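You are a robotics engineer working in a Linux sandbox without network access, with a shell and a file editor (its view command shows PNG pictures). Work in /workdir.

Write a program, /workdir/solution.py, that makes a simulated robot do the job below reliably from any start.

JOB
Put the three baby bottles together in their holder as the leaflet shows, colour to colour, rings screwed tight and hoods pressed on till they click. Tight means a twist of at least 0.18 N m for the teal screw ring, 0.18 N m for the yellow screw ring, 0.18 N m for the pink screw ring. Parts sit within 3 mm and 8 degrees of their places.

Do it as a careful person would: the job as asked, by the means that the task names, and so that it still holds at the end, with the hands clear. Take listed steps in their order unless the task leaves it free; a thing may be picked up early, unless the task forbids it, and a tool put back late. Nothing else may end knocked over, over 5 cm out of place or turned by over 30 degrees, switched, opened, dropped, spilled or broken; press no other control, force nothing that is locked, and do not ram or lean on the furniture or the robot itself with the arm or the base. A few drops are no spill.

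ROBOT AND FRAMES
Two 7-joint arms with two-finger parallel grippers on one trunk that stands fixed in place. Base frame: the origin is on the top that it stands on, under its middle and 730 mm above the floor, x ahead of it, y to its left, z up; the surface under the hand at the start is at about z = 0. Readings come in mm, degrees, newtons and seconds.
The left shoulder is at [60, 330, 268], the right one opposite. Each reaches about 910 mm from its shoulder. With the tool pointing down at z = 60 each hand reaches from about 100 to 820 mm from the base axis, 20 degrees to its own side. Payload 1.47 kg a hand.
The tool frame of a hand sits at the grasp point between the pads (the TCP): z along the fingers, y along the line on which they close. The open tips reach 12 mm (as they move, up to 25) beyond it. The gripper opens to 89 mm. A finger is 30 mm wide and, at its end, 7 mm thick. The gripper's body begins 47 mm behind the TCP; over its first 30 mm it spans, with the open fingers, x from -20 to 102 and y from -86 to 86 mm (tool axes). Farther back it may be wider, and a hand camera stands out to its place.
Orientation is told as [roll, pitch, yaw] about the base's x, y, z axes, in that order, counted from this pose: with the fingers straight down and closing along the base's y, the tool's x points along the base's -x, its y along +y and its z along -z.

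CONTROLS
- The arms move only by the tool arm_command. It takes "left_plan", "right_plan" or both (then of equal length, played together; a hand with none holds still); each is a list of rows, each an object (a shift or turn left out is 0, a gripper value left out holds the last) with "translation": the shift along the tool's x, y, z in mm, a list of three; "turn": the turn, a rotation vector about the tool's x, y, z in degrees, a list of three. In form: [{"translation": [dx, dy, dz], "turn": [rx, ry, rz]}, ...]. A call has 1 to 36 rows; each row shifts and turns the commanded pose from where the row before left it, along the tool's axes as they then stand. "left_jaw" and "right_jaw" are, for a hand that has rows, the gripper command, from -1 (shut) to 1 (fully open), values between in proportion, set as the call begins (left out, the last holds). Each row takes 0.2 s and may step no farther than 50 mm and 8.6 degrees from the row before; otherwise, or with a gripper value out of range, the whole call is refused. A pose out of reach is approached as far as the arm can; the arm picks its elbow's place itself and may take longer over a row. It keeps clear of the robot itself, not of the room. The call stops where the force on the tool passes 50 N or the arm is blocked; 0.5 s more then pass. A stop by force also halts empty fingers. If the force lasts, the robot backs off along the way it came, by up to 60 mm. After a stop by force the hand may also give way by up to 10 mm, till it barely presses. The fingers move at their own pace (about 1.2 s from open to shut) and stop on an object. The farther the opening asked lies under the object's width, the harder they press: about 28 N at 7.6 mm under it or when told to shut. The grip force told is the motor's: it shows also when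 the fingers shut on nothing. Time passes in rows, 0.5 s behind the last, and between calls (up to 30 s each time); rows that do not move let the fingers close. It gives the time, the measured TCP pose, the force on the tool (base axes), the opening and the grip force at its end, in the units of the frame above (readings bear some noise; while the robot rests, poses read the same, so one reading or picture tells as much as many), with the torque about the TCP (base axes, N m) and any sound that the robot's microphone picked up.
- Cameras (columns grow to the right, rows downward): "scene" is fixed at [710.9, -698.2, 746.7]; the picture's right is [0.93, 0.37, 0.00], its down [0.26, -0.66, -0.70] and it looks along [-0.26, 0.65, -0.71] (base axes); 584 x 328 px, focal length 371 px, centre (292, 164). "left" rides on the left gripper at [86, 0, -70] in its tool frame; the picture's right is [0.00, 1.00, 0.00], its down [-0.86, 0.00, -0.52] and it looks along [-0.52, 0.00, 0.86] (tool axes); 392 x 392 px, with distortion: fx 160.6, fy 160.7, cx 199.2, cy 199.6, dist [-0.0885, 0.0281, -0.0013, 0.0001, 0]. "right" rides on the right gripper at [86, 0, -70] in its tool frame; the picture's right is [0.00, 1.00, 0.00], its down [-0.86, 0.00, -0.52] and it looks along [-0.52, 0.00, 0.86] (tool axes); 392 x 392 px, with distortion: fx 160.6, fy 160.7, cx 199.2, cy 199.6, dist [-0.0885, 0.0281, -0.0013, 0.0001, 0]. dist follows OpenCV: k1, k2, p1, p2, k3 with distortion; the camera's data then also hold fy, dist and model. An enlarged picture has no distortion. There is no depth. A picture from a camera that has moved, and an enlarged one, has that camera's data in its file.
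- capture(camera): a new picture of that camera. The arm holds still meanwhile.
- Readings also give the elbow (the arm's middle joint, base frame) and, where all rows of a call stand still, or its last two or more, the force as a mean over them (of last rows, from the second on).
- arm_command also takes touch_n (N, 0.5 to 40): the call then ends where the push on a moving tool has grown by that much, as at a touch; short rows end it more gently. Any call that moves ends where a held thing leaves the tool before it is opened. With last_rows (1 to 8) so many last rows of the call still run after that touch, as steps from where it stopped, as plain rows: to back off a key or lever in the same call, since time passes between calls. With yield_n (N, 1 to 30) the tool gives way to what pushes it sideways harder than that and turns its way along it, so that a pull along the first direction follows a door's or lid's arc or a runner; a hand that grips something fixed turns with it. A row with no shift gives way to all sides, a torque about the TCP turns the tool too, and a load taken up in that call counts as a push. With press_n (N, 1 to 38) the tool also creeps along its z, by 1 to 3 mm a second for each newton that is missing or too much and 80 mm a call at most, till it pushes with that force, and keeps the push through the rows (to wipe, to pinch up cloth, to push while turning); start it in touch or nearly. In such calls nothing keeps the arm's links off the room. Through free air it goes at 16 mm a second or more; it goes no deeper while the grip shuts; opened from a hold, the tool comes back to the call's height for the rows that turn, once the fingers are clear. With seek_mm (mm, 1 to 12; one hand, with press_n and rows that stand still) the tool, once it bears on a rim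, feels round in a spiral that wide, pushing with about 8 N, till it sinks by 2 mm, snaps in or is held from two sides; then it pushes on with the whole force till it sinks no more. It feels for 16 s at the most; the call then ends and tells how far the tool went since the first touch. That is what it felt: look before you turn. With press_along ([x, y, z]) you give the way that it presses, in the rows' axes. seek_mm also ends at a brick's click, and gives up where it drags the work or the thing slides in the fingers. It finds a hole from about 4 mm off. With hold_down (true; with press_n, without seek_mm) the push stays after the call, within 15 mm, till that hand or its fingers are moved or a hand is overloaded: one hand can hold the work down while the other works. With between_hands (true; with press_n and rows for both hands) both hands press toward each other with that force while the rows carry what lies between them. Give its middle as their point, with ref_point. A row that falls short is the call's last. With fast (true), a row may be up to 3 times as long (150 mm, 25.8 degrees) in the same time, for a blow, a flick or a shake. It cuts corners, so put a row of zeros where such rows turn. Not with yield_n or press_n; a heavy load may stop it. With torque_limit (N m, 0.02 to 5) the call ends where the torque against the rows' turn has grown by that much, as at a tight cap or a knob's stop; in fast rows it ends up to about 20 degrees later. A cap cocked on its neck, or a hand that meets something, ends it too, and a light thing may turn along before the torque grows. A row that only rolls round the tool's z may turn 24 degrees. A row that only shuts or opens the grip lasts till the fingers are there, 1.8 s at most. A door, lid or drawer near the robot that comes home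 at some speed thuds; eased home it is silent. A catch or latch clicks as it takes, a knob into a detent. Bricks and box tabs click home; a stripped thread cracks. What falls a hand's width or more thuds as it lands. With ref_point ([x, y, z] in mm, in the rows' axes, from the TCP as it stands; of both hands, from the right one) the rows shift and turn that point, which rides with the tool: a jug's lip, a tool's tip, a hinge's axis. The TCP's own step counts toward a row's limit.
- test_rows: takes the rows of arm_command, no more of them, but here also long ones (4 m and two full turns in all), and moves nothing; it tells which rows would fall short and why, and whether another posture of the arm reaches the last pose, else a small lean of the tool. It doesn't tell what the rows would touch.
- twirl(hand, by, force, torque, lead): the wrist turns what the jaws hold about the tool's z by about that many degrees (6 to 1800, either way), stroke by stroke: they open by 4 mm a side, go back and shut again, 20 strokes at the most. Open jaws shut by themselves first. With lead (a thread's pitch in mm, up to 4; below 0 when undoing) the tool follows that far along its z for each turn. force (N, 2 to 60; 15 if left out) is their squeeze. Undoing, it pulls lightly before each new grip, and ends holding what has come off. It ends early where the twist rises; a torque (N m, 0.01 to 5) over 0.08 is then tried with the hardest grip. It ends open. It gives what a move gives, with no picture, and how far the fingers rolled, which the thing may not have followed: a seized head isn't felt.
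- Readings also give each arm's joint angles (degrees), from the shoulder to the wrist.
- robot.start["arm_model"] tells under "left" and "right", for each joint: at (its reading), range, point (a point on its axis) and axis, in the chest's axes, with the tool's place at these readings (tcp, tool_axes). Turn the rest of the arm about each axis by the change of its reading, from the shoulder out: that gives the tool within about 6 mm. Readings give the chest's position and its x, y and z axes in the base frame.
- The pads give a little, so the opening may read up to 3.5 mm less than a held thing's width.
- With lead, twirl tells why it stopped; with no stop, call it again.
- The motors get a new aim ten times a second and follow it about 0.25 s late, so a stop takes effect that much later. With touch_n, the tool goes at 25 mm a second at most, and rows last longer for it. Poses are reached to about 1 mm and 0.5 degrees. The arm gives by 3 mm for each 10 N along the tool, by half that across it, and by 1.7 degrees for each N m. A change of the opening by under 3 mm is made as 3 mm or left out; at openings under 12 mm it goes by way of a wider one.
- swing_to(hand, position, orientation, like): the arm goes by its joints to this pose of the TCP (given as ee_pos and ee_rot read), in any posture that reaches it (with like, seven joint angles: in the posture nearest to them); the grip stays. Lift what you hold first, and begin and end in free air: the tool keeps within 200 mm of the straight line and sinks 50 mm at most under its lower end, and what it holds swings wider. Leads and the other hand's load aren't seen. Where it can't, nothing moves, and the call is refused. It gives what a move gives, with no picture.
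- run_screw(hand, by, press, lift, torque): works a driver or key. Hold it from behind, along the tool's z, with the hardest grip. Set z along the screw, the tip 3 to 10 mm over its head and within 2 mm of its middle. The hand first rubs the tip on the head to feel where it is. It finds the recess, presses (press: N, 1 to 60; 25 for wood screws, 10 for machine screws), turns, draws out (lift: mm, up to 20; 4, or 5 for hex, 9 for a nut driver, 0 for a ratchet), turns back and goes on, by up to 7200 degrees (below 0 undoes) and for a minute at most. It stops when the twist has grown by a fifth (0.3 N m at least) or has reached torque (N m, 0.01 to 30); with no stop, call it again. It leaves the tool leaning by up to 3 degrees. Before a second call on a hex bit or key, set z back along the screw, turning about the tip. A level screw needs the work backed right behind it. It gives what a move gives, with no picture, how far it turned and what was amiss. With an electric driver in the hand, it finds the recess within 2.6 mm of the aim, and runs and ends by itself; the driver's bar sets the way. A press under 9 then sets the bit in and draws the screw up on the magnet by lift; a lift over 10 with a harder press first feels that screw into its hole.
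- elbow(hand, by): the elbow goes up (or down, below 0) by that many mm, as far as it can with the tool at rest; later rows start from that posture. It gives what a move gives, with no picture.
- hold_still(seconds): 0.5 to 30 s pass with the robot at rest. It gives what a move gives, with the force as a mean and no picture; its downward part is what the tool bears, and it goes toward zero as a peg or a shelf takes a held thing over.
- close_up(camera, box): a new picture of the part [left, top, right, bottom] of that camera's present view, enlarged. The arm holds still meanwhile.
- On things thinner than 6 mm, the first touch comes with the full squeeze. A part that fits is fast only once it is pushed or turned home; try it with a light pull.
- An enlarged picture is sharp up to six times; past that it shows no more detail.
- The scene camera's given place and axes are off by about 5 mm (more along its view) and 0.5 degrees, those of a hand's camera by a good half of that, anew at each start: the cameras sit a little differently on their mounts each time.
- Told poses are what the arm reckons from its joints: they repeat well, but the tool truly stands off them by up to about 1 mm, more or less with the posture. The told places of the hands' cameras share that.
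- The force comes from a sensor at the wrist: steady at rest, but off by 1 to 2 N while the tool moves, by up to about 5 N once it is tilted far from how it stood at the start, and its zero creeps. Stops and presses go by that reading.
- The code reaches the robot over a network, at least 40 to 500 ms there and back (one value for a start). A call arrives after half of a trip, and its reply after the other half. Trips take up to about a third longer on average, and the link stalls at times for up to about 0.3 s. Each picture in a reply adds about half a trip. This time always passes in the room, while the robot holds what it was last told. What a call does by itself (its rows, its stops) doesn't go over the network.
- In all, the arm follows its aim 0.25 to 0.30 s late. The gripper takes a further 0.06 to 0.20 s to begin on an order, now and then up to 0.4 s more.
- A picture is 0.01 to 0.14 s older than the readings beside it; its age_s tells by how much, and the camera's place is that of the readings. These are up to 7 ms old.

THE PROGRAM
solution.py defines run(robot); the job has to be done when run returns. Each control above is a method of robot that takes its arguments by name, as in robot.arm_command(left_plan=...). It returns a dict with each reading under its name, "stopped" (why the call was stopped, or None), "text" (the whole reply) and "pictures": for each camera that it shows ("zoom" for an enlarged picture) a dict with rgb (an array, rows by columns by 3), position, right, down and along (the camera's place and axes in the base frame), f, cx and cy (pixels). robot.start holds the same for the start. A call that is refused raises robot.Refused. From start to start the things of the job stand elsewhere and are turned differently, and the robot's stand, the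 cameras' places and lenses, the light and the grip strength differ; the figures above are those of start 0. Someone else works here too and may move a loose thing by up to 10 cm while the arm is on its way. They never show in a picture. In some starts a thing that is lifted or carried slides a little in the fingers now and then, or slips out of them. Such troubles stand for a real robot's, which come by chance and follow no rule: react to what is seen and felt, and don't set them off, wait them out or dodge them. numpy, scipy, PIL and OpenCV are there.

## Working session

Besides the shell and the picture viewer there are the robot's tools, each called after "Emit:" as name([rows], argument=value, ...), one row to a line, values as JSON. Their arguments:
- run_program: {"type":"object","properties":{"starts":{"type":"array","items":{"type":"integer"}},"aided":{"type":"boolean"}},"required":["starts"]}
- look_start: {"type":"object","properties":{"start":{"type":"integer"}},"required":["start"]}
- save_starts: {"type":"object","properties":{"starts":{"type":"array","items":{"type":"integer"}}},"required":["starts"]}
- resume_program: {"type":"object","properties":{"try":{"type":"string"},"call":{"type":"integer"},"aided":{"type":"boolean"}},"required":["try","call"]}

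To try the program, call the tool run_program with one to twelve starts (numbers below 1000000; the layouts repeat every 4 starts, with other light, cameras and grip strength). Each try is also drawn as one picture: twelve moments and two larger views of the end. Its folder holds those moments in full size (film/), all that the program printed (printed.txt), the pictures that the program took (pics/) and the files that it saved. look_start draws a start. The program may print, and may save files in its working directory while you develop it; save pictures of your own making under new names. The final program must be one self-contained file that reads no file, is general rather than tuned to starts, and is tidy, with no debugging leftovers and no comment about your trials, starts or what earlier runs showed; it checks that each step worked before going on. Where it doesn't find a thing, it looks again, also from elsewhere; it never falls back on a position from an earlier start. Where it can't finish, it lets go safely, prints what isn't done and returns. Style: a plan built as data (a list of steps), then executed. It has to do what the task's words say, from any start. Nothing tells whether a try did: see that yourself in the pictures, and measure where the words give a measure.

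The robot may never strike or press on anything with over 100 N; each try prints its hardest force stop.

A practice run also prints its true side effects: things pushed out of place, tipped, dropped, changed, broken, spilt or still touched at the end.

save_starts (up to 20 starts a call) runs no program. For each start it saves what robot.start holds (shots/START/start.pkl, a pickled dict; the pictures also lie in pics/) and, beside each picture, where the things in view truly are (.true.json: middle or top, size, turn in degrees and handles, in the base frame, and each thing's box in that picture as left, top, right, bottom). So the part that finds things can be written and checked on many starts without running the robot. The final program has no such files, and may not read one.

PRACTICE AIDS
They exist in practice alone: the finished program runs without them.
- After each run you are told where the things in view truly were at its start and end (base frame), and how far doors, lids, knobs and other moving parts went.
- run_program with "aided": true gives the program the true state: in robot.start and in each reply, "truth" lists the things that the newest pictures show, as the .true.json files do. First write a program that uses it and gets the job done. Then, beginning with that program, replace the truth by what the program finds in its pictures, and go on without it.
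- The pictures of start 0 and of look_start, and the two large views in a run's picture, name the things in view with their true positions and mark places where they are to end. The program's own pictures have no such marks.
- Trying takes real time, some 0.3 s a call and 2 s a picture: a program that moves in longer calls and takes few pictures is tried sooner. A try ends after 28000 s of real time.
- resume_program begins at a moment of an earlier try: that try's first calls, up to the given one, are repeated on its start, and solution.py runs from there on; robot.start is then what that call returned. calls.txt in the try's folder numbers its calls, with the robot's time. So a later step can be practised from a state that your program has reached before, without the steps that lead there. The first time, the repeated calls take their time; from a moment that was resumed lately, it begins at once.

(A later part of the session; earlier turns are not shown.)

```bash
cd /workdir; cat src/e_steps.py
```

```text
# ---------------------------------------------------------------- the steps

FINGER_REACH = 25.0
PINCH_DEPTH = 19.0      # the pads bear on a part this far beyond the grasp point
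LEANS = (-55.0, 35.0)   # how far a hand can lean either way with its fingers at the board
SQUARE_HOLD = 28.0      # a part that tips more than this in the jaws is put down and taken again
SKIRT = 11.0            # where the pads bear on a ring that is not upright
STEM = (22.0, 26, 1)    # a vent's stem: where the pads bear on it, and the jaw openings round it and on it

# Tool axes to choose from; how far from a part's foot the pads bear; jaw openings round it and on it.
Grasp = namedtuple("Grasp", "axes along wide shut")
# Ways to pick a part by a grasp or, without one, to nudge it.
Approach = namedtuple("Approach", "merit part grasp ways")
FAIR_MERIT = -25.0


def useful_grasps(part):
    """Grasps that bring a part nearer to standing on its seat, the handiest first."""
    kind = KINDS[part.kind]
    usual = kind.grip - PINCH_DEPTH, kind.wide, kind.shut
    if part.upright:
        tilt = Rotation.align_vectors([part.axis], [UP])[0].as_matrix()
        return [Grasp([tilt @ pointing_down(heading, lean) for heading in HEADINGS], *usual) for lean in (0, 12, -12, 24, -24)]
    tops, where = [azimuth(part.axis)], (SKIRT, *usual[1:]) if part.kind == "ring" else usual
    if not part.lying:
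        tops, where = HEADINGS, STEM if part.kind == "vent" else where
    leans = LEANS if 105 < slant(part.axis) < 135 else (*LEANS, -45.0)
    return [Grasp([pointing_down(top + 180 * (lean < 0), lean) for top in tops], *where) for lean in leans]


def other_grasps(part):
    """Grasps that will only do to move a part to where there is more room."""
    kind = KINDS[part.kind]

    def grasp(turns, leans, where):
        headings = azimuth(part.axis) + np.array(turns) if part.lying else HEADINGS
        return Grasp([pointing_down(heading, lean) for heading in headings for lean in leans], *where)

    leans = (0, 15, -15, 30, -30, -45)
    spots = {"bottle": [48, 20, 72], "vent": [62] if part.lying else [], "nipple": [8]}.get(part.kind, [kind.height / 2])
    grasps = [grasp((0, 180), leans, (along, 2 * kind.radius + 11, kind.shut)) for along in spots]
    if part.kind == "vent":
        grasps.append(grasp((0, 180), leans[:3], STEM))
    if part.kind not in ("bottle", "nipple") and part.lying:
        length = kind.height + kind.radius * abs(part.axis[2])
        grasps.append(grasp((90, 270), leans, (kind.height / 2, length + 14, kind.height - 10)))
    return grasps


class Assembler:
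    """Does the steps of the plan. Each raises Trouble if it fails, and may be begun again after recover."""

    def __init__(self, robot):
        self.bench = Bench()
        self.hands = Hands(robot, self.bench)
        self.eyes = Eyes(robot, self.hands, self.bench)
        self.surveyed = False
        self.offers = 0     # how often the part in the hand has been brought to its seat

    # Ways to come at things from above.

    def from_above(self, spot, end, below):
        """Poses to look at a spot, to stand over it and to end at it; the hand's load hangs so far below it."""
        position, axes = end
        out = unit(axes[:, 0] * [1, 1, 0])
        back = position - out * max(52.0, axes @ [86.0, 0.0, -70.0] @ out - 34)
        height = max(self.bench.top_near(spot, spot, 110) + 22 + below, position[2] + 20)
        return [(np.r_[back[:2], height], axes), (np.r_[position[:2], height], axes), end]

    def picking(self, part, axes, along):
        pinch = part.foot + part.axis * along
        position = pinch - PINCH_DEPTH * axes[:, 2]
        below = np.abs(axes[2]) @ [15.0, KINDS[part.kind].radius, FINGER_REACH]
        floors = [height for side in (1, -1) for height in self.bench.floors(pinch + side * KINDS[part.kind].radius * axes[:, 1])]
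        floor = max((height for height in floors if height < part.bounds[:, 2].min() + 12), default=0.0)
        position[2] = max(position[2], floor + below + 3)
        return self.from_above(part.middle, (position, axes), below + 25 * (not part.upright))

    def bringing(self, hold, part, axes):
        """Poses to bring a held part to the pose given by part."""
        position = part.foot - axes @ hold.foot
        return self.from_above(part.middle, (position, axes), max(position[2] - part.bounds[:, 2].min(), FINGER_REACH))

    def seating(self, hold, heading):
        """Poses to stand a held part on its seat, with the hand's camera towards heading."""
        part, axes = hold.part, pointing_down(heading) @ Rotation.align_vectors([-UP], [hold.axis])[0].as_matrix()
        return self.bringing(hold, replace(part, foot=np.r_[self.bench.base_of(part).foot[:2], KINDS[part.kind].seat], axis=UP), axes)

    @staticmethod
    def can_seat(hold):
        """A vent cannot stand on the board, so it goes to its bottle even if it is held aslant, but by its head."""
        if hold.part.kind == "vent":
            return slant(-hold.axis) < 50 and np.linalg.norm(hold.foot - PINCH_DEPTH * UP) > 45
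        return slant(-hold.axis) < SQUARE_HOLD

    def ways_to_seat(self, hand, hold, origin=None):
        choices = [self.seating(hold, heading) for heading in HEADINGS]
        bulk = self.hands.bulk(hand, KINDS[hold.part.kind].wide, hold)
        return self.hands.ways(hand, choices, bulk, [hold.part, *self.bench.stack(hold.part.colour)], origin)

    def ways_to_put_down(self, hand, hold, origin=None):
        """Ways to set a held part on a free spot: upright if the hand can lean so, or else on its side or its top."""
        part, leans = hold.part, np.arange(LEANS[0], LEANS[1] + 1)
        slants = np.array([slant(pointing_down(0, lean) @ hold.axis) for lean in leans])
        for rest in [0.0] * (part.kind != "vent") + [LYING[part.kind][0], 180.0]:
            misses = np.abs(slants - rest) + 0.05 * np.abs(leans)
            if misses.min() < SQUARE_HOLD:
                break
        choices = [self.bringing(hold, resting(part, axes @ hold.axis, spot + UP), axes)
                   for axes in (pointing_down(heading, leans[misses.argmin()]) for heading in HEADINGS[::2])
                   for spot in self.bench.free_spots(part.middle)]
        bulk = self.hands.bulk(hand, KINDS[part.kind].wide, hold)
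        return self.hands.ways(hand, choices, bulk, [part], origin) if choices else []

    def ways_to_pick(self, part, grasps):
        """The best way to pick a part by one of the grasps, judged by the room there and further on; None if there is none."""
        options = []
        for rank, grasp in enumerate(grasps):
            choices = [self.picking(part, axes, grasp.along) for axes in grasp.axes]
            heights = np.array([poses[-1][0][2] for poses in choices])
            for hand in HANDS:
                picks = self.hands.ways(hand, choices, hand_balls(grasp.wide), [part, *self.bench.at(part.middle)],
                                        bonus=heights.min() - heights)
                if picks:
                    hold = hold_of(part, picks[0].poses[-1])
                    onward = (self.ways_to_seat if self.can_seat(hold) else self.ways_to_put_down)(hand, hold, picks[0].postures[0])
                    reach = np.linalg.norm((part.foot - self.hands.arms[hand].shoulder)[:2])
                    options += [Approach(picks[0].merit + way.merit - 0.02 * abs(reach - 400) - 4 * rank, part, grasp, picks)
                                for way in onward[:1]]
            if any(option.merit > 12 for option in options):
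                break
        return max(options, key=lambda option: option.merit, default=None)

    def stroke_for(self, part, course):
        """How far to push a part along a course, and how much room that is worth. It keeps to its side of the board's edge."""
        bench, strokes = self.bench, np.arange(0.0, 330.0, 10.0)
        shifts = np.outer(strokes, level(course))
        balls = part.balls + np.pad(shifts, ((0, 0), (0, 1)))[:, None]
        edge = np.array([inside(bench.board, part.middle + shift) for shift in shifts])
        edge = edge if edge[0] > 0 else np.where(np.abs(edge - edge[0]) < 12, np.inf, -np.inf)
        gaps = np.min([bench.gap_to_things(balls, [part]), bench.gap_to_leaflet(balls), edge], 0)
        gaps[0] = max(gaps[0], -6)
        free = np.minimum.accumulate(gaps) > min(gaps[0], 5) - 3
        gains = np.where(free, np.minimum(gaps, 40) - gaps[0] - 0.08 * strokes, 0)
        return strokes[gains.argmax()], gains.max()

    def ways_to_nudge(self, part):
        """The best way to push a part with shut fingers to where it has more room; None if there is none."""
        heights = [max(part.middle[2] - 10, BOARD_TOP + 3)] + [HOLDER_TOP + 5] * int(part.bounds[:, 2].max() > HOLDER_TOP + 12)
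        choices, bonus, sideways = [], [], np.array([0.0, 6.0, -6.0, 12.0, -12.0])
        walls = np.add.outer([azimuth(self.bench.row), self.bench.leaflet[2] + 90], [0, 180]).ravel()
        for course, height in lattice(np.r_[azimuth(part.axis) + HEADINGS, walls], heights):
            (stroke, gain), ahead = self.stroke_for(part, course), level(course)
            if gain < 5:
                continue
            touched = np.r_[part.bulk[:2], height + 8] - ahead * ((part.bulk - part.bounds) @ ahead).max()
            spots = touched + np.outer(sideways, level(course + 90))
            gaps = self.bench.gap_to_things(np.pad(spots - 20 * ahead, ((0, 0), (0, 1)))[:, None], [part])
            touched = spots[np.argmax(np.minimum(gaps, 25) - 0.3 * np.abs(sideways))]
            for heading, lean in lattice(course + np.arange(0, 360, 45), (0, 25, -25)):
                axes = pointing_down(heading, lean)
                tips = np.r_[touched[:2], height + 15 * abs(axes[2, 0])] - ahead * (7 + np.abs(ahead @ axes[:, :2]) @ [15, 7])
                start = tips - FINGER_REACH * axes[:, 2]
                push = np.linspace(start, start + ahead * (stroke + 7), 4)[1:]
                choices.append(self.from_above(part.middle, (start, axes), FINGER_REACH) + [(stop, axes) for stop in push])
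                bonus.append(0.7 * gain + 4 * np.cos(np.radians(4 * (course - azimuth(part.axis)))) - 8)
        ways = [way for hand in HANDS if choices for way in self.hands.ways(hand, choices, hand_balls(0), [part], bonus=bonus)]
        ways.sort(key=lambda way: -way.merit)
        return Approach(ways[0].merit, part, None, ways) if ways else None

    def approaches(self, part):
        """How to get at a part, the most direct first: what is hemmed in is first moved, or else its neighbours are."""
        yield self.ways_to_pick(part, useful_grasps(part))
        yield self.ways_to_pick(part, other_grasps(part))
        for other in sorted(self.bench.loose(), key=lambda other: np.linalg.norm(other.middle - part.middle))[1:]:
            if np.linalg.norm(other.middle - part.middle) < 85 and not (other.kind == "vent" and other.upright):
                yield self.ways_to_pick(other, useful_grasps(other)) or self.ways_to_pick(other, other_grasps(other))
        yield self.ways_to_nudge(part)

    def choose_approach(self, part):
        options = []
        for option in filter(None, self.approaches(part)):
            if option.merit > FAIR_MERIT:
                return option
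            options.append(option)
        if not options:
            part.lost = True
            raise Trouble(f"neither hand can get at the {part}")
        return max(options, key=lambda option: option.merit)

    # Fitting a part.

    def pick(self, part, grasp, ways):
        hands, way = self.hands, self.hands.begin(ways)
        hand, axes, before = way.hand, way.poses[0][1], azimuth(part.axis)
        self.eyes.confirm(hand, part)
        if part.lying:
            axes = spin(UP, azimuth(part.axis) - before) @ axes
        _, above, pose = self.picking(part, axes, grasp.along)
        hands.move(hand, [above], grasp.wide)
        if hands.move(hand, [pose], touch=5, step=10):
            if hands.pose(hand)[0][2] > pose[0][2] + 4:
                part.lost = True
                raise Trouble(f"the fingers met something at the {part}")
            hands.move(hand, [hands.shifted(hand, 4 * UP)])
        if part.upright:
            self.eyes.confirm(hand, part, within=4.0)
        pose = np.r_[self.picking(part, axes, grasp.along)[-1][0][:2], hands.aim[hand][0][2]], axes
        hands.settle(hand, pose, 1.0, tries=1)
        hands.grip(hand, grasp.shut)
        if not hands.grips(hand):
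            part.lost = True
            raise Trouble(f"the fingers did not shut on the {part}")
        hands.take(hand, part, pose)
        self.offers = 0
        lift = self.bench.top_near(part.foot, part.foot, 110) + 30 - part.bounds[:, 2].min()
        hands.rise(hand, pose[0][2] + max(lift, 40))
        return hand

    def nudge(self, part, ways):
        hands, way = self.hands, self.hands.begin(ways)
        hands.shun_last_way()
        hands.grip(way.hand, 0)
        hands.move(way.hand, way.poses[1:2])
        part.lost = True
        if not hands.move(way.hand, way.poses[2:3], touch=4, step=10):
            hands.move(way.hand, way.poses[-1:], touch=12, step=5)
        part.foot = part.foot + (hands.pose(way.hand)[0] - way.poses[2][0]) * [1, 1, 0]
        hands.move(way.hand, [hands.shifted(way.hand, 5 * unit(way.poses[2][0] - way.poses[-1][0]))])
        hands.rise(way.hand, way.poses[1][0][2])
        hands.grip(way.hand, 60)

    def check_hold(self, hand):
        """Tells whether the part in the jaws can go to its seat as it is held."""
        seen = self.hands.grips(hand) and self.eyes.measure_hold(hand)
        if not self.hands.grips(hand):
            raise Trouble(f"the {self.hands.holds[hand].part} has slipped out of the fingers")
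        return seen and self.can_seat(self.hands.holds[hand])

    def let_go(self, hand):
        hands, part = self.hands, self.hands.holds[hand].part
        hands.disown(hand)
        hands.grip(hand, max(KINDS[part.kind].wide, hands.opening(hand) + 14))
        hands.rise(hand, part.bounds[:, 2].max() + FINGER_REACH + 25)

    def handiest(self, hold, ways):
        """Of the ways to put a held part down, those first after which it can be taken to some use."""
        alike = {}
        for way in ways:
            alike.setdefault(id(way.poses), []).append(way)
        most, first = FAIR_MERIT, []
        for group in alike.values():
            position, axes = group[0].poses[-1]
            part = replace(hold.part, foot=position + axes @ hold.foot, axis=axes @ hold.axis, squeeze=np.eye(3))
            if part.upright or most > 10:
                break
            onward = self.ways_to_pick(part, useful_grasps(part))
            if onward and onward.merit > most:
                most, first = onward.merit, group[:4]
        return first + ways

    def put_down(self, hand):
        """Sets what a hand holds on a free spot, and sees how it has come to rest."""
< truncated lines 264-287 >
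...           if hands.force(hand)[2] - hanging > 1.2:
                side = hands.bearing_side(hand)
                hands.move(hand, [hands.shifted(hand, side * (-1.2 if goes_inside else 1.2))])
        raise Trouble(f"the {part} does not go onto the {self.bench.base_of(part)}")

    def place(self, hand):
        hands, part = self.hands, self.hands.holds[hand].part
        kind, base = KINDS[part.kind], self.bench.base_of(part)
        heading = azimuth(hands.begin(self.ways_to_seat(hand, hands.holds[hand])).poses[0][1][:, 1]) + 90
        self.eyes.confirm(hand, base)
        hands.move(hand, [self.seating(hands.holds[hand], heading)[1]])
        if not self.check_hold(hand):
            raise Trouble(f"the {part} has shifted in the fingers")
        _, above, (position, axes) = self.seating(hands.holds[hand], heading)
        near = position + UP * (kind.entry + 6), axes
        hands.move(hand, [above])
        self.offers += 1
        if hands.move(hand, [near], touch=5, step=10):
            raise Trouble(f"the {part} met something over the {base}")
        hands.settle(hand, near, 0.5)
        self.ease_on(hand)
        self.let_go(hand)
        if self.eyes.seat_height(hand, part) is None:
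            raise Trouble(f"the {part} does not sit in its place")

    def fit(self, part):
        """Brings a part to its seat; one that is not held squarely, or will not go on, is put down to be taken anew."""
        hand = next((hand for hand in HANDS if self.hands.holds[hand]), None)
        if hand is None:
            _, target, grasp, ways = self.choose_approach(part)
            if grasp is None:
                return self.nudge(target, ways)
            hand = self.pick(target, grasp, ways)
        if self.check_hold(hand) and self.hands.holds[hand].part is part and self.offers < 3:
            self.place(hand)
        else:
            self.put_down(hand)

    # Screwing a ring down.

    def inward(self, hand):
        """The way to aim a downward push, since the arm gives outward under it."""
        position = self.hands.pose(hand)[0]
        return 0.25 * unit((self.hands.arms[hand].shoulder - position) * [1, 1, 0]) - UP

    def run_down(self, ring):
        """Turns the ring to the end of its thread, pushing so that the bottle stays behind."""
        hands, kind = self.hands, KINDS["ring"]
        ways = []
        for sweep in (240.0, 180.0, 120.0):
            def poses(heading):
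                position = ring.foot + UP * kind.grip
                turning = [(position, pointing_down(heading - turn)) for turn in np.arange(0, sweep + 1, 30.0)]
                return self.from_above(ring.foot, turning[0], FINGER_REACH)[:2] + turning
            for hand in HANDS:
                ways += hands.ways(hand, [poses(heading) for heading in HEADINGS[::2]], hand_balls(kind.wide),
                                   self.bench.stack(ring.colour), bonus=np.full(len(HEADINGS), sweep / 15))
            if ways and max(way.merit for way in ways) > sweep / 15:
                break
        way = hands.begin(sorted(ways, key=lambda way: -way.merit))
        hand = way.hand
        self.eyes.confirm(hand, ring)
        turns = [axes for _, axes in way.poses[2:]]
        sink = PITCH * (len(turns) - 1) / 12
        position = ring.foot + UP * (kind.grip + 1)
        hands.move(hand, [(np.r_[position[:2], way.poses[1][0][2]], turns[0])], kind.wide)
        if hands.move(hand, [(position, turns[0])], touch=5, step=10):
            raise Trouble(f"the fingers met something at the {ring}")
        sunk = max(0.0, kind.seat - 1 - ring.foot[2])
        for _ in range(int(12 / sink)):
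            hands.settle(hand, (position, turns[0]), 0.7, tries=1)
            hands.grip(hand, kind.shut)
            free = hands.aim[hand][0]
            pressed = free + 7 * self.inward(hand)
            hands.move(hand, [(pressed, turns[0])], step=3.5, rest=1)
            before = hands.pose(hand)[0][2]
            hands.move(hand, [(pressed - UP * sink * k / (len(turns) - 1), axes) for k, axes in enumerate(turns)][1:], turn=15)
            gain = before - hands.pose(hand)[0][2]
            sunk, ring.foot = sunk + gain, ring.foot - UP * gain
            hands.move(hand, [(np.r_[free[:2], hands.pose(hand)[0][2] + 1], turns[-1])])
            hands.grip(hand, kind.wide)
            if sunk > 3.2 and gain < 0.6 * sink or sunk > 5.3:
                break
            position = np.r_[position[:2], max(ring.foot[2], RING_HOME) + kind.grip + 1]
            hands.move(hand, [(position, axes) for axes in turns[::-1]][1:], turn=15)
        hands.rise(hand, way.poses[1][0][2])
        if (self.eyes.seat_height(hand, ring) or np.inf) > RING_HOME + 2:
            raise Trouble(f"the {ring} has not run down its thread")
        ring.stage = RUN_DOWN

    def ways_to_tighten(self, ring):
        """Pairs of ways: for one hand to hold the bottle from the side, for the other to turn the ring."""
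        hands, row = self.hands, azimuth(self.bench.row)
        waist, top = np.r_[ring.foot[:2], 66.0], ring.foot + UP * (KINDS["ring"].grip + 1)
        pairs = []
        for side in (row + 90, row - 90):
            holding, turning = [], []
            for off, lean in ((0, 52), (0, 48), (-6, 52), (6, 52)):
                axes, out = pointing_down(side + off, lean), level(side + off)
                end = waist - 13 * axes[:, 2]
                holding.append([(end + out * back + UP * up, axes) for back, up in ((30, 125), (25, 80), (12, 20), (0, 0))])
            for off in (0, -10, 10):
                axes = spin(UP, off) @ pointing_down(side + 180, 3)
                first, last = spin(UP, 12) @ axes, spin(UP, -12) @ axes
                turning.append([(top - 45 * level(side) + UP * 70, first), (top + UP * 45, first), (top, first), (top, last)])
            for holder in HANDS:
                turner = hands.other(holder)
                holds = hands.ways(holder, holding, hand_balls(70), self.bench.stack(ring.colour)[1:])[:12]
                turns = hands.ways(turner, turning, hand_balls(60), self.bench.stack(ring.colour))[:24]
                for hold in holds:
                    fixed = hands.body(holder, hold.postures[-1:], hand_balls(52))[0]
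                    for turn in turns:
                        gap = gap_between(hands.body(turner, turn.postures, hand_balls(60)), fixed).min()
                        if gap > 0:
                            pairs.append((hold.merit + turn.merit + 2 * min(gap, 12), hold, turn))
        return [pair[1:] for pair in sorted(pairs, key=lambda pair: -pair[0])]

    def twist_ring(self, ring, way):
        """Turns a ring on in short strokes until the wrist feels the twist aimed at; gives the twist."""
        hands, hand, first = self.hands, way.hand, way.poses[2][1]
        self.eyes.confirm(hand, ring)
        top = ring.foot + UP * (KINDS["ring"].grip + 1)
        hands.move(hand, [(top + UP * 45, first)], 60)
        try:
            if hands.move(hand, [(top, first)], touch=6, step=10):
                raise Trouble(f"the fingers met something at the {ring}")
            hands.settle(hand, (top, first), 0.8, tries=1)
            top = hands.aim[hand][0]
            for _ in range(16):
                zero = hands.moment(hand)[2]
                hands.grip(hand, 34)
                for angle in (6, 12, 18, 24):
                    hands.move(hand, [(top, spin(UP, -angle) @ first)], rest=2)
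                    if hands.moment(hand)[2] - zero > TWIST_AIMED:
                        return hands.moment(hand)[2] - zero
                hands.grip(hand, 60)
                hands.move(hand, [(top, first)], turn=12)
            return 0.0
        finally:
            hands.grip(hand, 60)
            hands.move(hand, [(top + UP * 45, first), way.poses[0]])

    def tighten(self, ring):
        """One hand holds the bottle from the side while the other twists the ring."""
        hands, pairs = self.hands, self.ways_to_tighten(ring)
        if not pairs:
            raise Trouble(f"the {ring.colour} bottle cannot be held from the side")
        hold, turn = pairs[0]
        holder, turner = hold.hand, turn.hand
        hands.begin([hold], hand_balls(70))
        hands.move(holder, hold.poses[1:2], 70)
        if hands.move(holder, hold.poses[2:], touch=8, step=10):
            ring.lost = True
            raise Trouble(f"the fingers met something beside the {ring.colour} bottle")
        try:
            hands.settle(holder, hold.poses[-1], 0.8, tries=1)
            hands.grip(holder, 40)
            if not hands.grips(holder):
                ring.lost = True
                raise Trouble(f"the fingers did not shut on the {ring.colour} bottle")
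            hands.go(turner, turn.postures[0], turn.poses[0])
            twist = self.twist_ring(ring, turn)
        finally:
            leaving = np.vstack([hands.between(a, b) for a, b in zip(hold.postures, hold.postures[1:])])
            hands.stand_aside(turner, hands.body(holder, leaving, hand_balls(70)).reshape(-1, 4))
            hands.grip(holder, 70)
            hands.move(holder, hold.poses[-2::-1], step=20)
        if twist < TWIST_AIMED:
            raise Trouble(f"the {ring} has not come tight")
        print(f"The {ring} took a twist of {twist:.2f} N m.")
        ring.stage = FAST

    # Pressing a hood on.

    def press(self, hood):
        hands = self.hands
        top = hood.foot + UP * (KINDS["hood"].height + FINGER_REACH)
        choices = [self.from_above(hood.foot, (top, pointing_down(heading)), FINGER_REACH) for heading in HEADINGS]
        ways = [way for hand in HANDS for way in hands.ways(hand, choices, hand_balls(0), self.bench.stack(hood.colour))]
        way = hands.begin(sorted(ways, key=lambda way: -way.merit))
        hand, axes = way.hand, way.poses[0][1]
        self.eyes.confirm(hand, hood)
        top = hood.foot + UP * (KINDS["hood"].height + FINGER_REACH)
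        hands.grip(hand, 0)
        hands.move(hand, [(np.r_[top[:2], way.poses[1][0][2]], axes), (top + UP * 8, axes)])
        hands.settle(hand, (top, axes), 0.7)
        zero = hands.force(hand)
        hands.move(hand, [hands.shifted(hand, -UP * 16)], touch=3, step=3)
        hands.sounds.clear()
        for _ in range(16):
            drift = (hands.pose(hand)[0] - top) * [1, 1, 0]
            push = (hands.force(hand) - zero)[2]
            if hands.sounds or push > 45:
                break
            hands.move(hand, [hands.shifted(hand, np.clip((47 - push) / 3.5, 0.7, 3.5) * self.inward(hand) - 0.7 * drift)], rest=1)
        hands.move(hand, [(top + UP * 4, axes), (top + UP * 40, axes)], step=10)
        hands.grip(hand, 60)
        if not hands.sounds:
            raise Trouble(f"the {hood} has not clicked")
        hood.stage = FAST

    # Beginning, mending and ending.

    def survey(self, _):
        self.eyes.survey()
        self.surveyed = True

    def withdraw(self):
        """Opens the hands that hold no part, and lifts both off the work; the upper one first."""
        hands = self.hands
        for hand in sorted(HANDS, key=lambda hand: -hands.pose(hand)[0][2]):
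            if hands.holds[hand]:
                hands.move(hand, [], rest=4)
                if not hands.grips(hand):
                    hands.holds[hand].part.lost = True
                    hands.disown(hand)
            if not hands.holds[hand] and hands.opening(hand) < 56:
                hands.grip(hand, max(hands.opening(hand) + 16, 50))
            position = hands.pose(hand)[0]
            load = KINDS[hands.holds[hand].part.kind].grip + 20 if hands.holds[hand] else FINGER_REACH
            hands.rise(hand, self.bench.top_near(position, position, 110) + load + 40)

    def recover(self):
        """Gets clear after a trouble, and finds what has gone astray."""
        bench = self.bench
        self.withdraw()
        if self.surveyed:
            if any(part.lost and (part.stage > LOOSE or np.linalg.norm((part.middle - bench.holder)[:2]) < 125) for part in bench.parts):
                self.eyes.review_holder()
            self.eyes.search(bench.parts)

    def finish(self):
        """Puts down what is still held, and takes the hands clear."""
        self.withdraw()
        for hand in HANDS:
            if self.hands.holds[hand]:
                self.put_down(hand)
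        for hand in HANDS:
            self.hands.rise(hand, 280)

    def has_done(self, step):
        if step.kind is None:
            return self.surveyed
        return self.bench.find(step.kind, step.colour).stage >= step.stage

    def do(self, step):
        step.action(self, step.kind and self.bench.find(step.kind, step.colour))


# ---------------------------------------------------------------- the plan

# A step is done when the part of this kind and colour has come to this stage.
Step = namedtuple("Step", "says action kind colour stage", defaults=[None] * 3)
MOST_TRIES = 20


def make_plan():
    """The leaflet's steps in their order, each for all three bottles."""
    plan = [Step("find the parts", Assembler.survey)]
    for kind, says in (("bottle", "stand the {} bottle in its hole"), ("vent", "put a vent into the {} bottle"),
                       ("nipple", "set a nipple on the {} bottle")):
        plan += [Step(says.format(colour), Assembler.fit, kind, colour, SET) for colour in COLOURS]
    for colour in COLOURS:
        plan += [Step(f"set the {colour} ring on", Assembler.fit, "ring", colour, SET),
                 Step(f"screw the {colour} ring down", Assembler.run_down, "ring", colour, RUN_DOWN),
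                 Step(f"tighten the {colour} ring", Assembler.tighten, "ring", colour, FAST)]
    for colour in COLOURS:
        plan += [Step(f"set the {colour} hood on", Assembler.fit, "hood", colour, SET),
                 Step(f"press the {colour} hood till it clicks", Assembler.press, "hood", colour, FAST)]
    return plan


def run(robot):
    """Works at the first step that is not done, until none is left or one has failed too often."""
    assembler, plan, tries, troubled = Assembler(robot), make_plan(), Counter(), False
    while undone := [step for step in plan if not assembler.has_done(step)]:
        step = undone[0]
        if tries[step] >= MOST_TRIES:
            break
        try:
            if troubled or assembler.surveyed and any(part.lost for part in assembler.bench.parts):
                assembler.recover()
                troubled = False
            else:
                print(f"Next: {step.says}.")
                assembler.do(step)
                tries[step] += 1
        except Trouble as trouble:
            print(f"Trouble: {trouble}.")
            assembler.hands.shun_last_way()
            tries[step], troubled = tries[step] + trouble.tries, True
    try:
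        assembler.finish()
    except Trouble as trouble:
        print(f"Trouble: {trouble}.")
    print("Not done: " + "; ".join(step.says for step in undone) + "." if undone else "All three bottles are put together.")
```

```bash
cd /workdir; cat src/a_base.py; cat lg.sh ev.sh tr.sh bd.sh
```

```text
"""Puts three vented baby bottles together in their holder.

Lengths are in mm and angles in degrees, in the robot's base frame unless said otherwise.
A pose is a pair (position, axes), with the tool's x, y and z as the columns of axes.
"""
from collections import Counter, namedtuple
from contextlib import suppress
from copy import copy
from dataclasses import dataclass, field, replace
from functools import cache, cached_property
from itertools import combinations

import cv2
import numpy as np
from scipy.optimize import least_squares, linear_sum_assignment
from scipy.spatial.transform import Rotation

HANDS = ("left", "right")
COLOURS = ("teal", "yellow", "pink")
UP = np.array([0.0, 0.0, 1.0])

BOARD_SIZE, BOARD_TOP = np.array([335.0, 920.0]), 9.0
HOLDER_SIZE, HOLDER_TOP = np.array([260.0, 88.0]), 43.0
HOLE_SPACING = 86.0
LEAFLET_SIZE, LEAFLET_LEAN = np.array([414.0, 305.0]), 28.5
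PITCH = 3.0
TWIST_AIMED = 0.27      # N m; half as much again as the job asks for

# radius, height: the part's bulk.  onto: what it is set on.  seat: height of its foot when it is set there.
# entry: how far above that it meets the opening or rim that guides it.  drop: from how far it may be let go.
# grip: height of the grasp point over its foot.  girth: its width there.  wide, shut: jaw openings round it and on it.
Kind = namedtuple("Kind", "radius height onto seat entry drop grip girth wide shut", defaults=[None] * 6)
KINDS = {
    "hole": Kind(44.0, 0.0, None, HOLDER_TOP),
    "bottle": Kind(26.0, 96.0, "hole", 15.0, 28.0, 10.0, 76.0, 52.0, 70, 43),
    "vent": Kind(20.3, 67.0, "bottle", 50.2, 10.0, 8.0, 84.0, 39.8, 56, 31),
    "nipple": Kind(20.3, 39.0, "vent", 114.5, 4.0, 5.5, 30.0, 30.8, 50, 22),
    "ring": Kind(26.3, 21.0, "nipple", 105.2, 10.0, 2.5, 37.0, 46.5, 64, 37),
    "hood": Kind(27.0, 48.0, "ring", 113.2, 9.0, 2.5, 47.0, 53.5, 70, 42),
}
RING_HOME = 99.7        # height of a ring's foot at the end of its thread


class Trouble(Exception):
    """Something did not go as planned; it counts as so many tries at the step."""
    tries = 1


class NotFound(Trouble):
    """A part has been looked for everywhere."""
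    tries = 5


class OutOfReach(Trouble):
    """An arm has gone as far as it can."""


# How far a part has come: a hood is fast once it has clicked, a ring once it is tight.
LOOSE, SET, RUN_DOWN, FAST = range(4)


@dataclass(eq=False)
class Part:
    """A round thing: foot is the middle of its underside, axis points from there to its top."""
    kind: str
    colour: str
    foot: np.ndarray
    axis: np.ndarray = field(default_factory=UP.copy)
    stage: int = LOOSE
    held: bool = False
    lost: bool = False
    squeeze: np.ndarray = field(default_factory=np.eye(3).copy)

    def __str__(self):
        return f"{self.kind} for the {self.colour} bottle" if self.kind in ("vent", "nipple") else f"{self.colour} {self.kind}"

    @property
    def hue(self):
        """The thin yellow rim of a hole may look as pale as wood."""
        if (self.kind, self.colour) == ("hole", "yellow"):
            return "warm"
        return {"vent": "blue", "nipple": "knob"}.get(self.kind, self.colour)

    @property
    def middle(self):
        return self.foot + self.axis * KINDS[self.kind].height / 2

    @property
    def bulk(self):
        """The middle of what shows most of the part's colour."""
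        return self.foot + self.axis * {"bottle": 53.0, "vent": 60.0, "nipple": 14.0}.get(self.kind, KINDS[self.kind].height / 2)

    @property
    def upright(self):
        return slant(self.axis) < 45

    @property
    def lying(self):
        return 45 <= slant(self.axis) < 135

    @property
    def frame(self):
        across = unit(np.cross(self.axis, [0.31, 0.95, 0.02]))
        return self.squeeze @ np.stack([across, np.cross(self.axis, across), self.axis], 1)

    @property
    def bounds(self):
        """Points round the part's foot and top."""
        rim = level(np.arange(0.0, 360.0, 30.0)) * KINDS[self.kind].radius
        return self.to_base(np.vstack([rim, rim + UP * KINDS[self.kind].height]))

    @property
    def balls(self):
        """Balls (x, y, z, radius) that fill those bounds."""
        kind = KINDS[self.kind]
        rim = level(np.arange(0.0, 360.0, 60.0)) * (kind.radius - 9)
        middles = np.vstack([rim + UP * height for height in np.linspace(8, kind.height - 8, int(kind.height // 20) + 1)])
        return np.pad(self.to_base(middles), ((0, 0), (0, 1)), constant_values=10.0)

    def turned(self, turn):
        """The part, turned about its middle."""
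        return replace(self, foot=self.middle + turn @ (self.foot - self.middle), axis=turn @ self.axis)

    def to_base(self, points):
        return self.foot + points @ self.frame.T

    def to_own(self, points):
        return (points - self.foot) @ np.linalg.inv(self.frame).T


# ---------------------------------------------------------------- geometry

def unit(v):
    v = np.asarray(v, float)
    return v / np.maximum(np.linalg.norm(v, axis=-1, keepdims=True), 1e-9)


def wrap(angle):
    return (angle + 180.0) % 360.0 - 180.0


def ramp(x, zero, one):
    return np.clip((x - zero) / (one - zero), 0.0, 1.0)


def lattice(*ranges):
    """All combinations of the values, one to a row."""
    return np.stack(np.meshgrid(*ranges, indexing="ij"), -1).reshape(-1, len(ranges)).astype(float)


def azimuth(v):
    return np.degrees(np.arctan2(v[..., 1], v[..., 0]))


def level(heading):
    """The level direction with this azimuth."""
    a = np.radians(heading)
    return np.stack([np.cos(a), np.sin(a), 0.0 * a], -1)


def spin(axis, angle):
    return Rotation.from_rotvec(np.multiply.outer(angle, unit(axis)), degrees=True).as_matrix()


def slant(axis):
    """Angle between a direction and the vertical."""
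    return float(np.degrees(np.arccos(np.clip(axis[2], -1.0, 1.0))))


def tilted(tilt, count):
    """Directions all round, at this angle to the vertical."""
    return level(np.arange(count) * 360.0 / count) * np.sin(np.radians(tilt)) + UP * np.cos(np.radians(tilt))


def inside(corners, point):
    """How far a point lies inside an outline; below zero it is outside."""
    return cv2.pointPolygonTest(corners, (float(point[0]), float(point[1])), True)


def pointing_down(heading=0.0, lean=0.0):
    """Tool axes with the camera towards heading; a lean swings the wrist over to that side."""
    return spin(UP, heading) @ np.diag([1.0, -1.0, -1.0]) @ spin([0, 1, 0], -lean)


def axes_of(rpy):
    return Rotation.from_euler("xyz", rpy, degrees=True).as_matrix() @ pointing_down(180.0)


def rpy_of(axes):
    return Rotation.from_matrix(axes @ pointing_down(180.0).T).as_euler("xyz", degrees=True)


def leaflet_frame(place):
    """Middle of the leaflet and its axes (across, up the sheet, out of it).

    Its place is the middle of its lower edge (x, y) and the heading that it faces.
    """
    heading, lean = place[..., 2], np.radians(LEAFLET_LEAN)
    across, rise = level(heading + 90.0), UP * np.cos(lean) - level(heading) * np.sin(lean)
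    return place * [1, 1, 0] + 2 * UP + rise * LEAFLET_SIZE[1] / 2, np.stack([across, rise, np.cross(across, rise)], -1)
#!/bin/bash
# lg.sh run from to
awk -v a=$2 -v b=$3 '{ if ($1+0>0) n=$1+0; if (n>=a && n<=b) print }' runs/$1/log.txt | grep -v -E "^[0-9]+ (close_up|capture) *(left|right|scene)? *$" | sed 's/arm_c //; s/ J\[[^]]*\]//; s/ M\[[^]]*\]//; s/plan: //; s/stopped in row//; s/the force on the tool.*/TOUCH/; s/; the commanded.*//; s/ want .*//' | cut -c1-${4:-170}
#!/bin/bash
# ev.sh run from to : events and fits only
awk -v a=$2 -v b=$3 '{ if ($1+0>0) n=$1+0; if (n>=a && n<=b && ($0 ~ /^(##|   )/ || $0 ~ /left the tool|thud|REFUSED/)) print n, $0 }' runs/$1/log.txt | sed 's/arm_c //; s/ J\[[^]]*\]//; s/ M\[[^]]*\]//; s/plan: //; s/; the commanded[^.]*//; s/   */ /g; s/fit_//' | cut -c1-${4:-190}
#!/bin/bash
# tr.sh run : the story of troubles in short
for d in runs/$1_start*; do echo "== $d"; ./ev.sh $(basename $d) 0 9999 200 | grep -E "LAID|SHOVED|nudge|Trouble|fallen|scan for [0-4] |Not done|thud|m (-|0\.)" | grep -v -E "arm_c|swing" | sed -E 's/ for the (teal|yellow|pink) bottle//; s/^([0-9]+) ## /\1 /; s/ yaw .*//; s/; the commanded.*//; s/\.[0-9](,|\])/\1/g; s/scan for //; s/found 0 \[\]/-/' | cut -c1-${2:-110}; done
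#!/bin/bash
./build.sh a_base.py b_arm.py c_motion.py d_view.py d_find.py d_eyes.py e_steps.py "$@"
```

```bash
cd /workdir; ./ev.sh 045_start100 190 240 150; echo; ./ev.sh 045_start104 190 320 150
```

```text
190 held nipple yellow m 1.89 at [438.7, -39.6, 175.6] tilt 0 az 66 
196 seated nipple yellow m 1.70 at [439.5, -39.8, 114.8] tilt 0 az 18 
196 ## Next: set a nipple on the pink bottle.
198 resting nipple pink m 1.85 at [367.6, 346.9, 9.3] tilt 0 az 100 
201 resting nipple pink m 2.38 at [368.3, 347.2, 9.2] tilt 0 az 80 
204 held nipple pink m 2.13 at [368.0, 346.6, 59.2] tilt 1 az -171 
206 resting vent pink m 2.34 at [439.5, 46.6, 50.2] tilt 0 az -57 
208 held nipple pink m 1.77 at [440.3, 46.5, 175.8] tilt 1 az 115 
217 seated nipple pink m 2.14 at [439.2, 44.9, 116.8] tilt 0 az -45 
217 ## Trouble: the nipple for the pink bottle does not sit in its place.
219 ## Next: set a nipple on the pink bottle.
221 resting nipple pink m 1.18 at [438.0, 45.2, 116.7] tilt 0 az -45 
224 resting nipple pink m 1.54 at [438.1, 44.3, 116.5] tilt 0 az -45 
228 held nipple pink m 2.21 at [438.9, 44.6, 183.5] tilt 0 az -34 
230 resting vent pink m 2.35 at [438.4, 45.5, 50.2] tilt 0 az -87 
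232 held nipple pink m 2.10 at [437.7, 45.5, 174.8] tilt 1 az 97 
238 seated nipple pink m 2.08 at [438.9, 46.4, 115.9] tilt 0 az -55 
238 ## Next: set the teal ring on.
240 resting ring teal m 1.98 at [452.3, 345.6, 9.1] tilt 0 az -130 

191 resting nipple pink m 2.47 at [365.8, 348.1, 9.1] tilt 0 az -19 
194 resting nipple pink m 2.56 at [366.2, 347.5, 9.1] tilt 0 az -59 
197 held nipple pink m 2.68 at [365.6, 347.9, 58.9] tilt 1 az 170 
199 resting vent pink m 2.40 at [439.9, 47.8, 50.2] tilt 0 az -88 
201 held nipple pink m 2.49 at [439.1, 47.2, 175.8] tilt 0 az -140 
210 seated nipple pink m 2.15 at [440.5, 46.3, 116.8] tilt 0 az -126 
210 ## Trouble: the nipple for the pink bottle does not sit in its place.
213 ## Next: set a nipple on the pink bottle.
215 resting nipple pink m 1.38 at [439.5, 47.2, 116.7] tilt 0 az -126 
218 resting nipple pink m 1.49 at [439.0, 46.5, 116.5] tilt 0 az -126 
221 ## Trouble: the nipple for the pink bottle has slipped out of the fingers.
223 ## Next: set a nipple on the pink bottle.
224 held nipple pink m 1.69 at [439.0, 48.5, 209.1] tilt 0 az 173 
226 resting vent pink m 2.37 at [439.9, 47.5, 50.2] tilt 0 az -40 
228 held nipple pink m 2.27 at [439.9, 47.5, 175.9] tilt 0 az -120 
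235 seated nipple pink m 2.48 at [440.4, 47.1, 115.9] tilt 0 az 170 
235 ## Next: set the teal ring on.
238 resting ring teal m 2.31 at [450.8, 347.2, 9.2] tilt 0 az -167 
241 resting ring teal m 2.22 at [451.0, 347.4, 9.1] tilt 0 az -26 
244 held ring teal m 2.04 at [450.1, 347.4, 86.9] tilt 0 az 32 
247 resting nipple teal m 1.79 at [438.6, -123.7, 114.5] tilt 0 az 152 
249 held ring teal m 1.86 at [438.0, -125.0, 175.2] tilt 0 az 169 
257 held ring teal m 1.94 at [437.9, -122.5, 110.4] tilt 0 az 113 
270 held ring teal m 2.00 at [436.7, -123.1, 110.3] tilt 0 az 164 
283 held ring teal m 1.93 at [437.7, -123.0, 110.4] tilt 0 az 158 
294 ## Trouble: the teal ring does not go onto the nipple for the teal bottle.
296 ## Next: set the teal ring on.
297 held ring teal m 1.84 at [436.8, -123.5, 213.8] tilt 0 az 174 
299 resting nipple teal m 1.97 at [437.8, -123.7, 114.5] tilt 0 az 160 
301 held ring teal m 1.90 at [437.0, -123.7, 175.8] tilt 0 az 54 
311 seated ring teal m 1.98 at [438.0, -125.2, 106.4] tilt 1 az 52 
311 ## Next: screw the teal ring down.
313 resting ring teal m 1.66 at [437.2, -124.9, 106.4] tilt 0 az 50 
```

```bash
cd /workdir; sed -n 262,290p src/e_steps.py; grep -n "def fit_seated" -A22 src/d_find.py; cat runs/04[0-4]_*/log.txt 2>/dev/null | grep "fit_seated nipple" | awk '{gsub(/[\[\],]/,""); print $9, $5, $11}' | sort -n | awk '{printf "%s(%s,%s) ", $1,$2,$3}' | fold -w 200 | tail -12
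```

```text
    def put_down(self, hand):
        """Sets what a hand holds on a free spot, and sees how it has come to rest."""
        hands, part, hold = self.hands, self.hands.held(hand), self.hands.holds[hand]
        position, axes = hands.begin(self.handiest(hold, self.ways_to_put_down(hand, hold))).poses[-1]
        hands.shun_last_way()
        hands.move(hand, [(np.r_[position[:2], hands.aim[hand][0][2]], axes)])
        if not hands.move(hand, [(position + 25 * UP, axes)], touch=4, step=10):
            hands.move(hand, [(position - 12 * UP, axes)], touch=3, step=3)
        self.let_go(hand)
        part.lost = True
        self.eyes.examine(part, part)

    def ease_on(self, hand):
        """Lowers a held part onto its seat; where it catches on a rim, it is shifted off that."""
        hands, part = self.hands, self.hands.held(hand)
        kind, goes_inside = KINDS[part.kind], part.kind in ("bottle", "vent")
        hanging = hands.force(hand)[2]
        for catches in range(10):
            hands.move(hand, [hands.shifted(hand, UP * (kind.seat - 4 - hands.held(hand).foot[2]))], touch=3, step=3)
            low_enough = kind.seat + kind.drop + 0.2 * catches
            if hands.held(hand).foot[2] > low_enough and catches % 3 == 1:
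                self.eyes.measure_hold(hand)
            if hands.held(hand).foot[2] < low_enough:
                return
            hands.move(hand, [hands.shifted(hand, -2.2 * UP)], rest=2)
            if hands.force(hand)[2] - hanging > 1.2:
                side = hands.bearing_side(hand)
                hands.move(hand, [hands.shifted(hand, side * (-1.2 if goes_inside else 1.2))])
        raise Trouble(f"the {part} does not go onto the {self.bench.base_of(part)}")
292:def fit_seated(view, part):
293-    """Fits a part that has been set on another; it may have caught higher up, or askew."""
294-    def fit(pose, shifts):
295-        return verdict(view, snap_best(view, [pose, *trace(view, pose, shifts)], (1.5, 1.5, 1.5, 2, 2, 0, 0)))
296-
297-    match = fit(part, lattice(np.arange(-4, 5), np.arange(-4, 5), np.arange(-1, 14)))
298-    if match.merit > 1.4:
299-        return match
300-    askew = [fit(part.turned(spin(level(heading), tilt)), 1.5 * lattice(np.arange(-5, 6), np.arange(-5, 6), np.arange(14)))
301-             for tilt in (12, 24) for heading in range(0, 360, 45)]
302-    return best([match, *(Match(other.merit - 0.2, other.part) for other in askew)])
303-
304-
305-def fit_held(view, part, axes):
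306-    """Fits a part that is between the jaws of a tool with these axes, and may have slid or tipped there."""
307-    def fit(pose):
308-        starts = [pose, *trace(view, pose, lattice(np.arange(-6, 7), [-1, 0, 1], np.arange(-4, 15)) @ axes.T)]
309-        match = snap_best(view, starts, (1.2, 1, 2, 0.7, 2.5, 0, 2.5), axes)
310-        return Match(match.merit / GOOD_EDGES, match.part)
311-
312-    match = fit(part)
313-    if match.merit > 1.7:
314-        return match
112.5(-0.10,1) 112.6(0.00,0) 112.8(0.00,0) 113.4(0.00,1) 114.5(2.46,0) 114.8(2.41,0) 114.8(2.45,0) 114.9(2.15,0) 114.9(2.23,0) 114.9(2.28,0) 114.9(2.29,0) 114.9(2.30,0) 114.9(2.47,0) 114.9(2.48,0) 114
.9(2.49,0) 114.9(2.49,0) 114.9(2.50,0) 114.9(2.51,0) 115.0(2.31,0) 115.0(2.36,0) 115.0(2.41,0) 115.0(2.42,0) 115.0(2.47,0) 115.1(2.18,0) 115.1(2.25,0) 115.1(2.49,0) 115.1(2.50,0) 115.2(2.36,0) 115.2(2
.46,0) 115.2(2.46,0) 115.3(2.26,0) 115.3(2.31,0) 115.3(2.33,0) 115.3(2.33,0) 115.4(2.09,0) 115.4(2.12,0) 115.4(2.17,0) 115.5(1.98,0) 115.7(2.34,0) 115.8(2.29,0) 116.0(2.30,0) 116.2(2.09,0) 116.4(2.31,
0) 117.8(1.66,9) 
```

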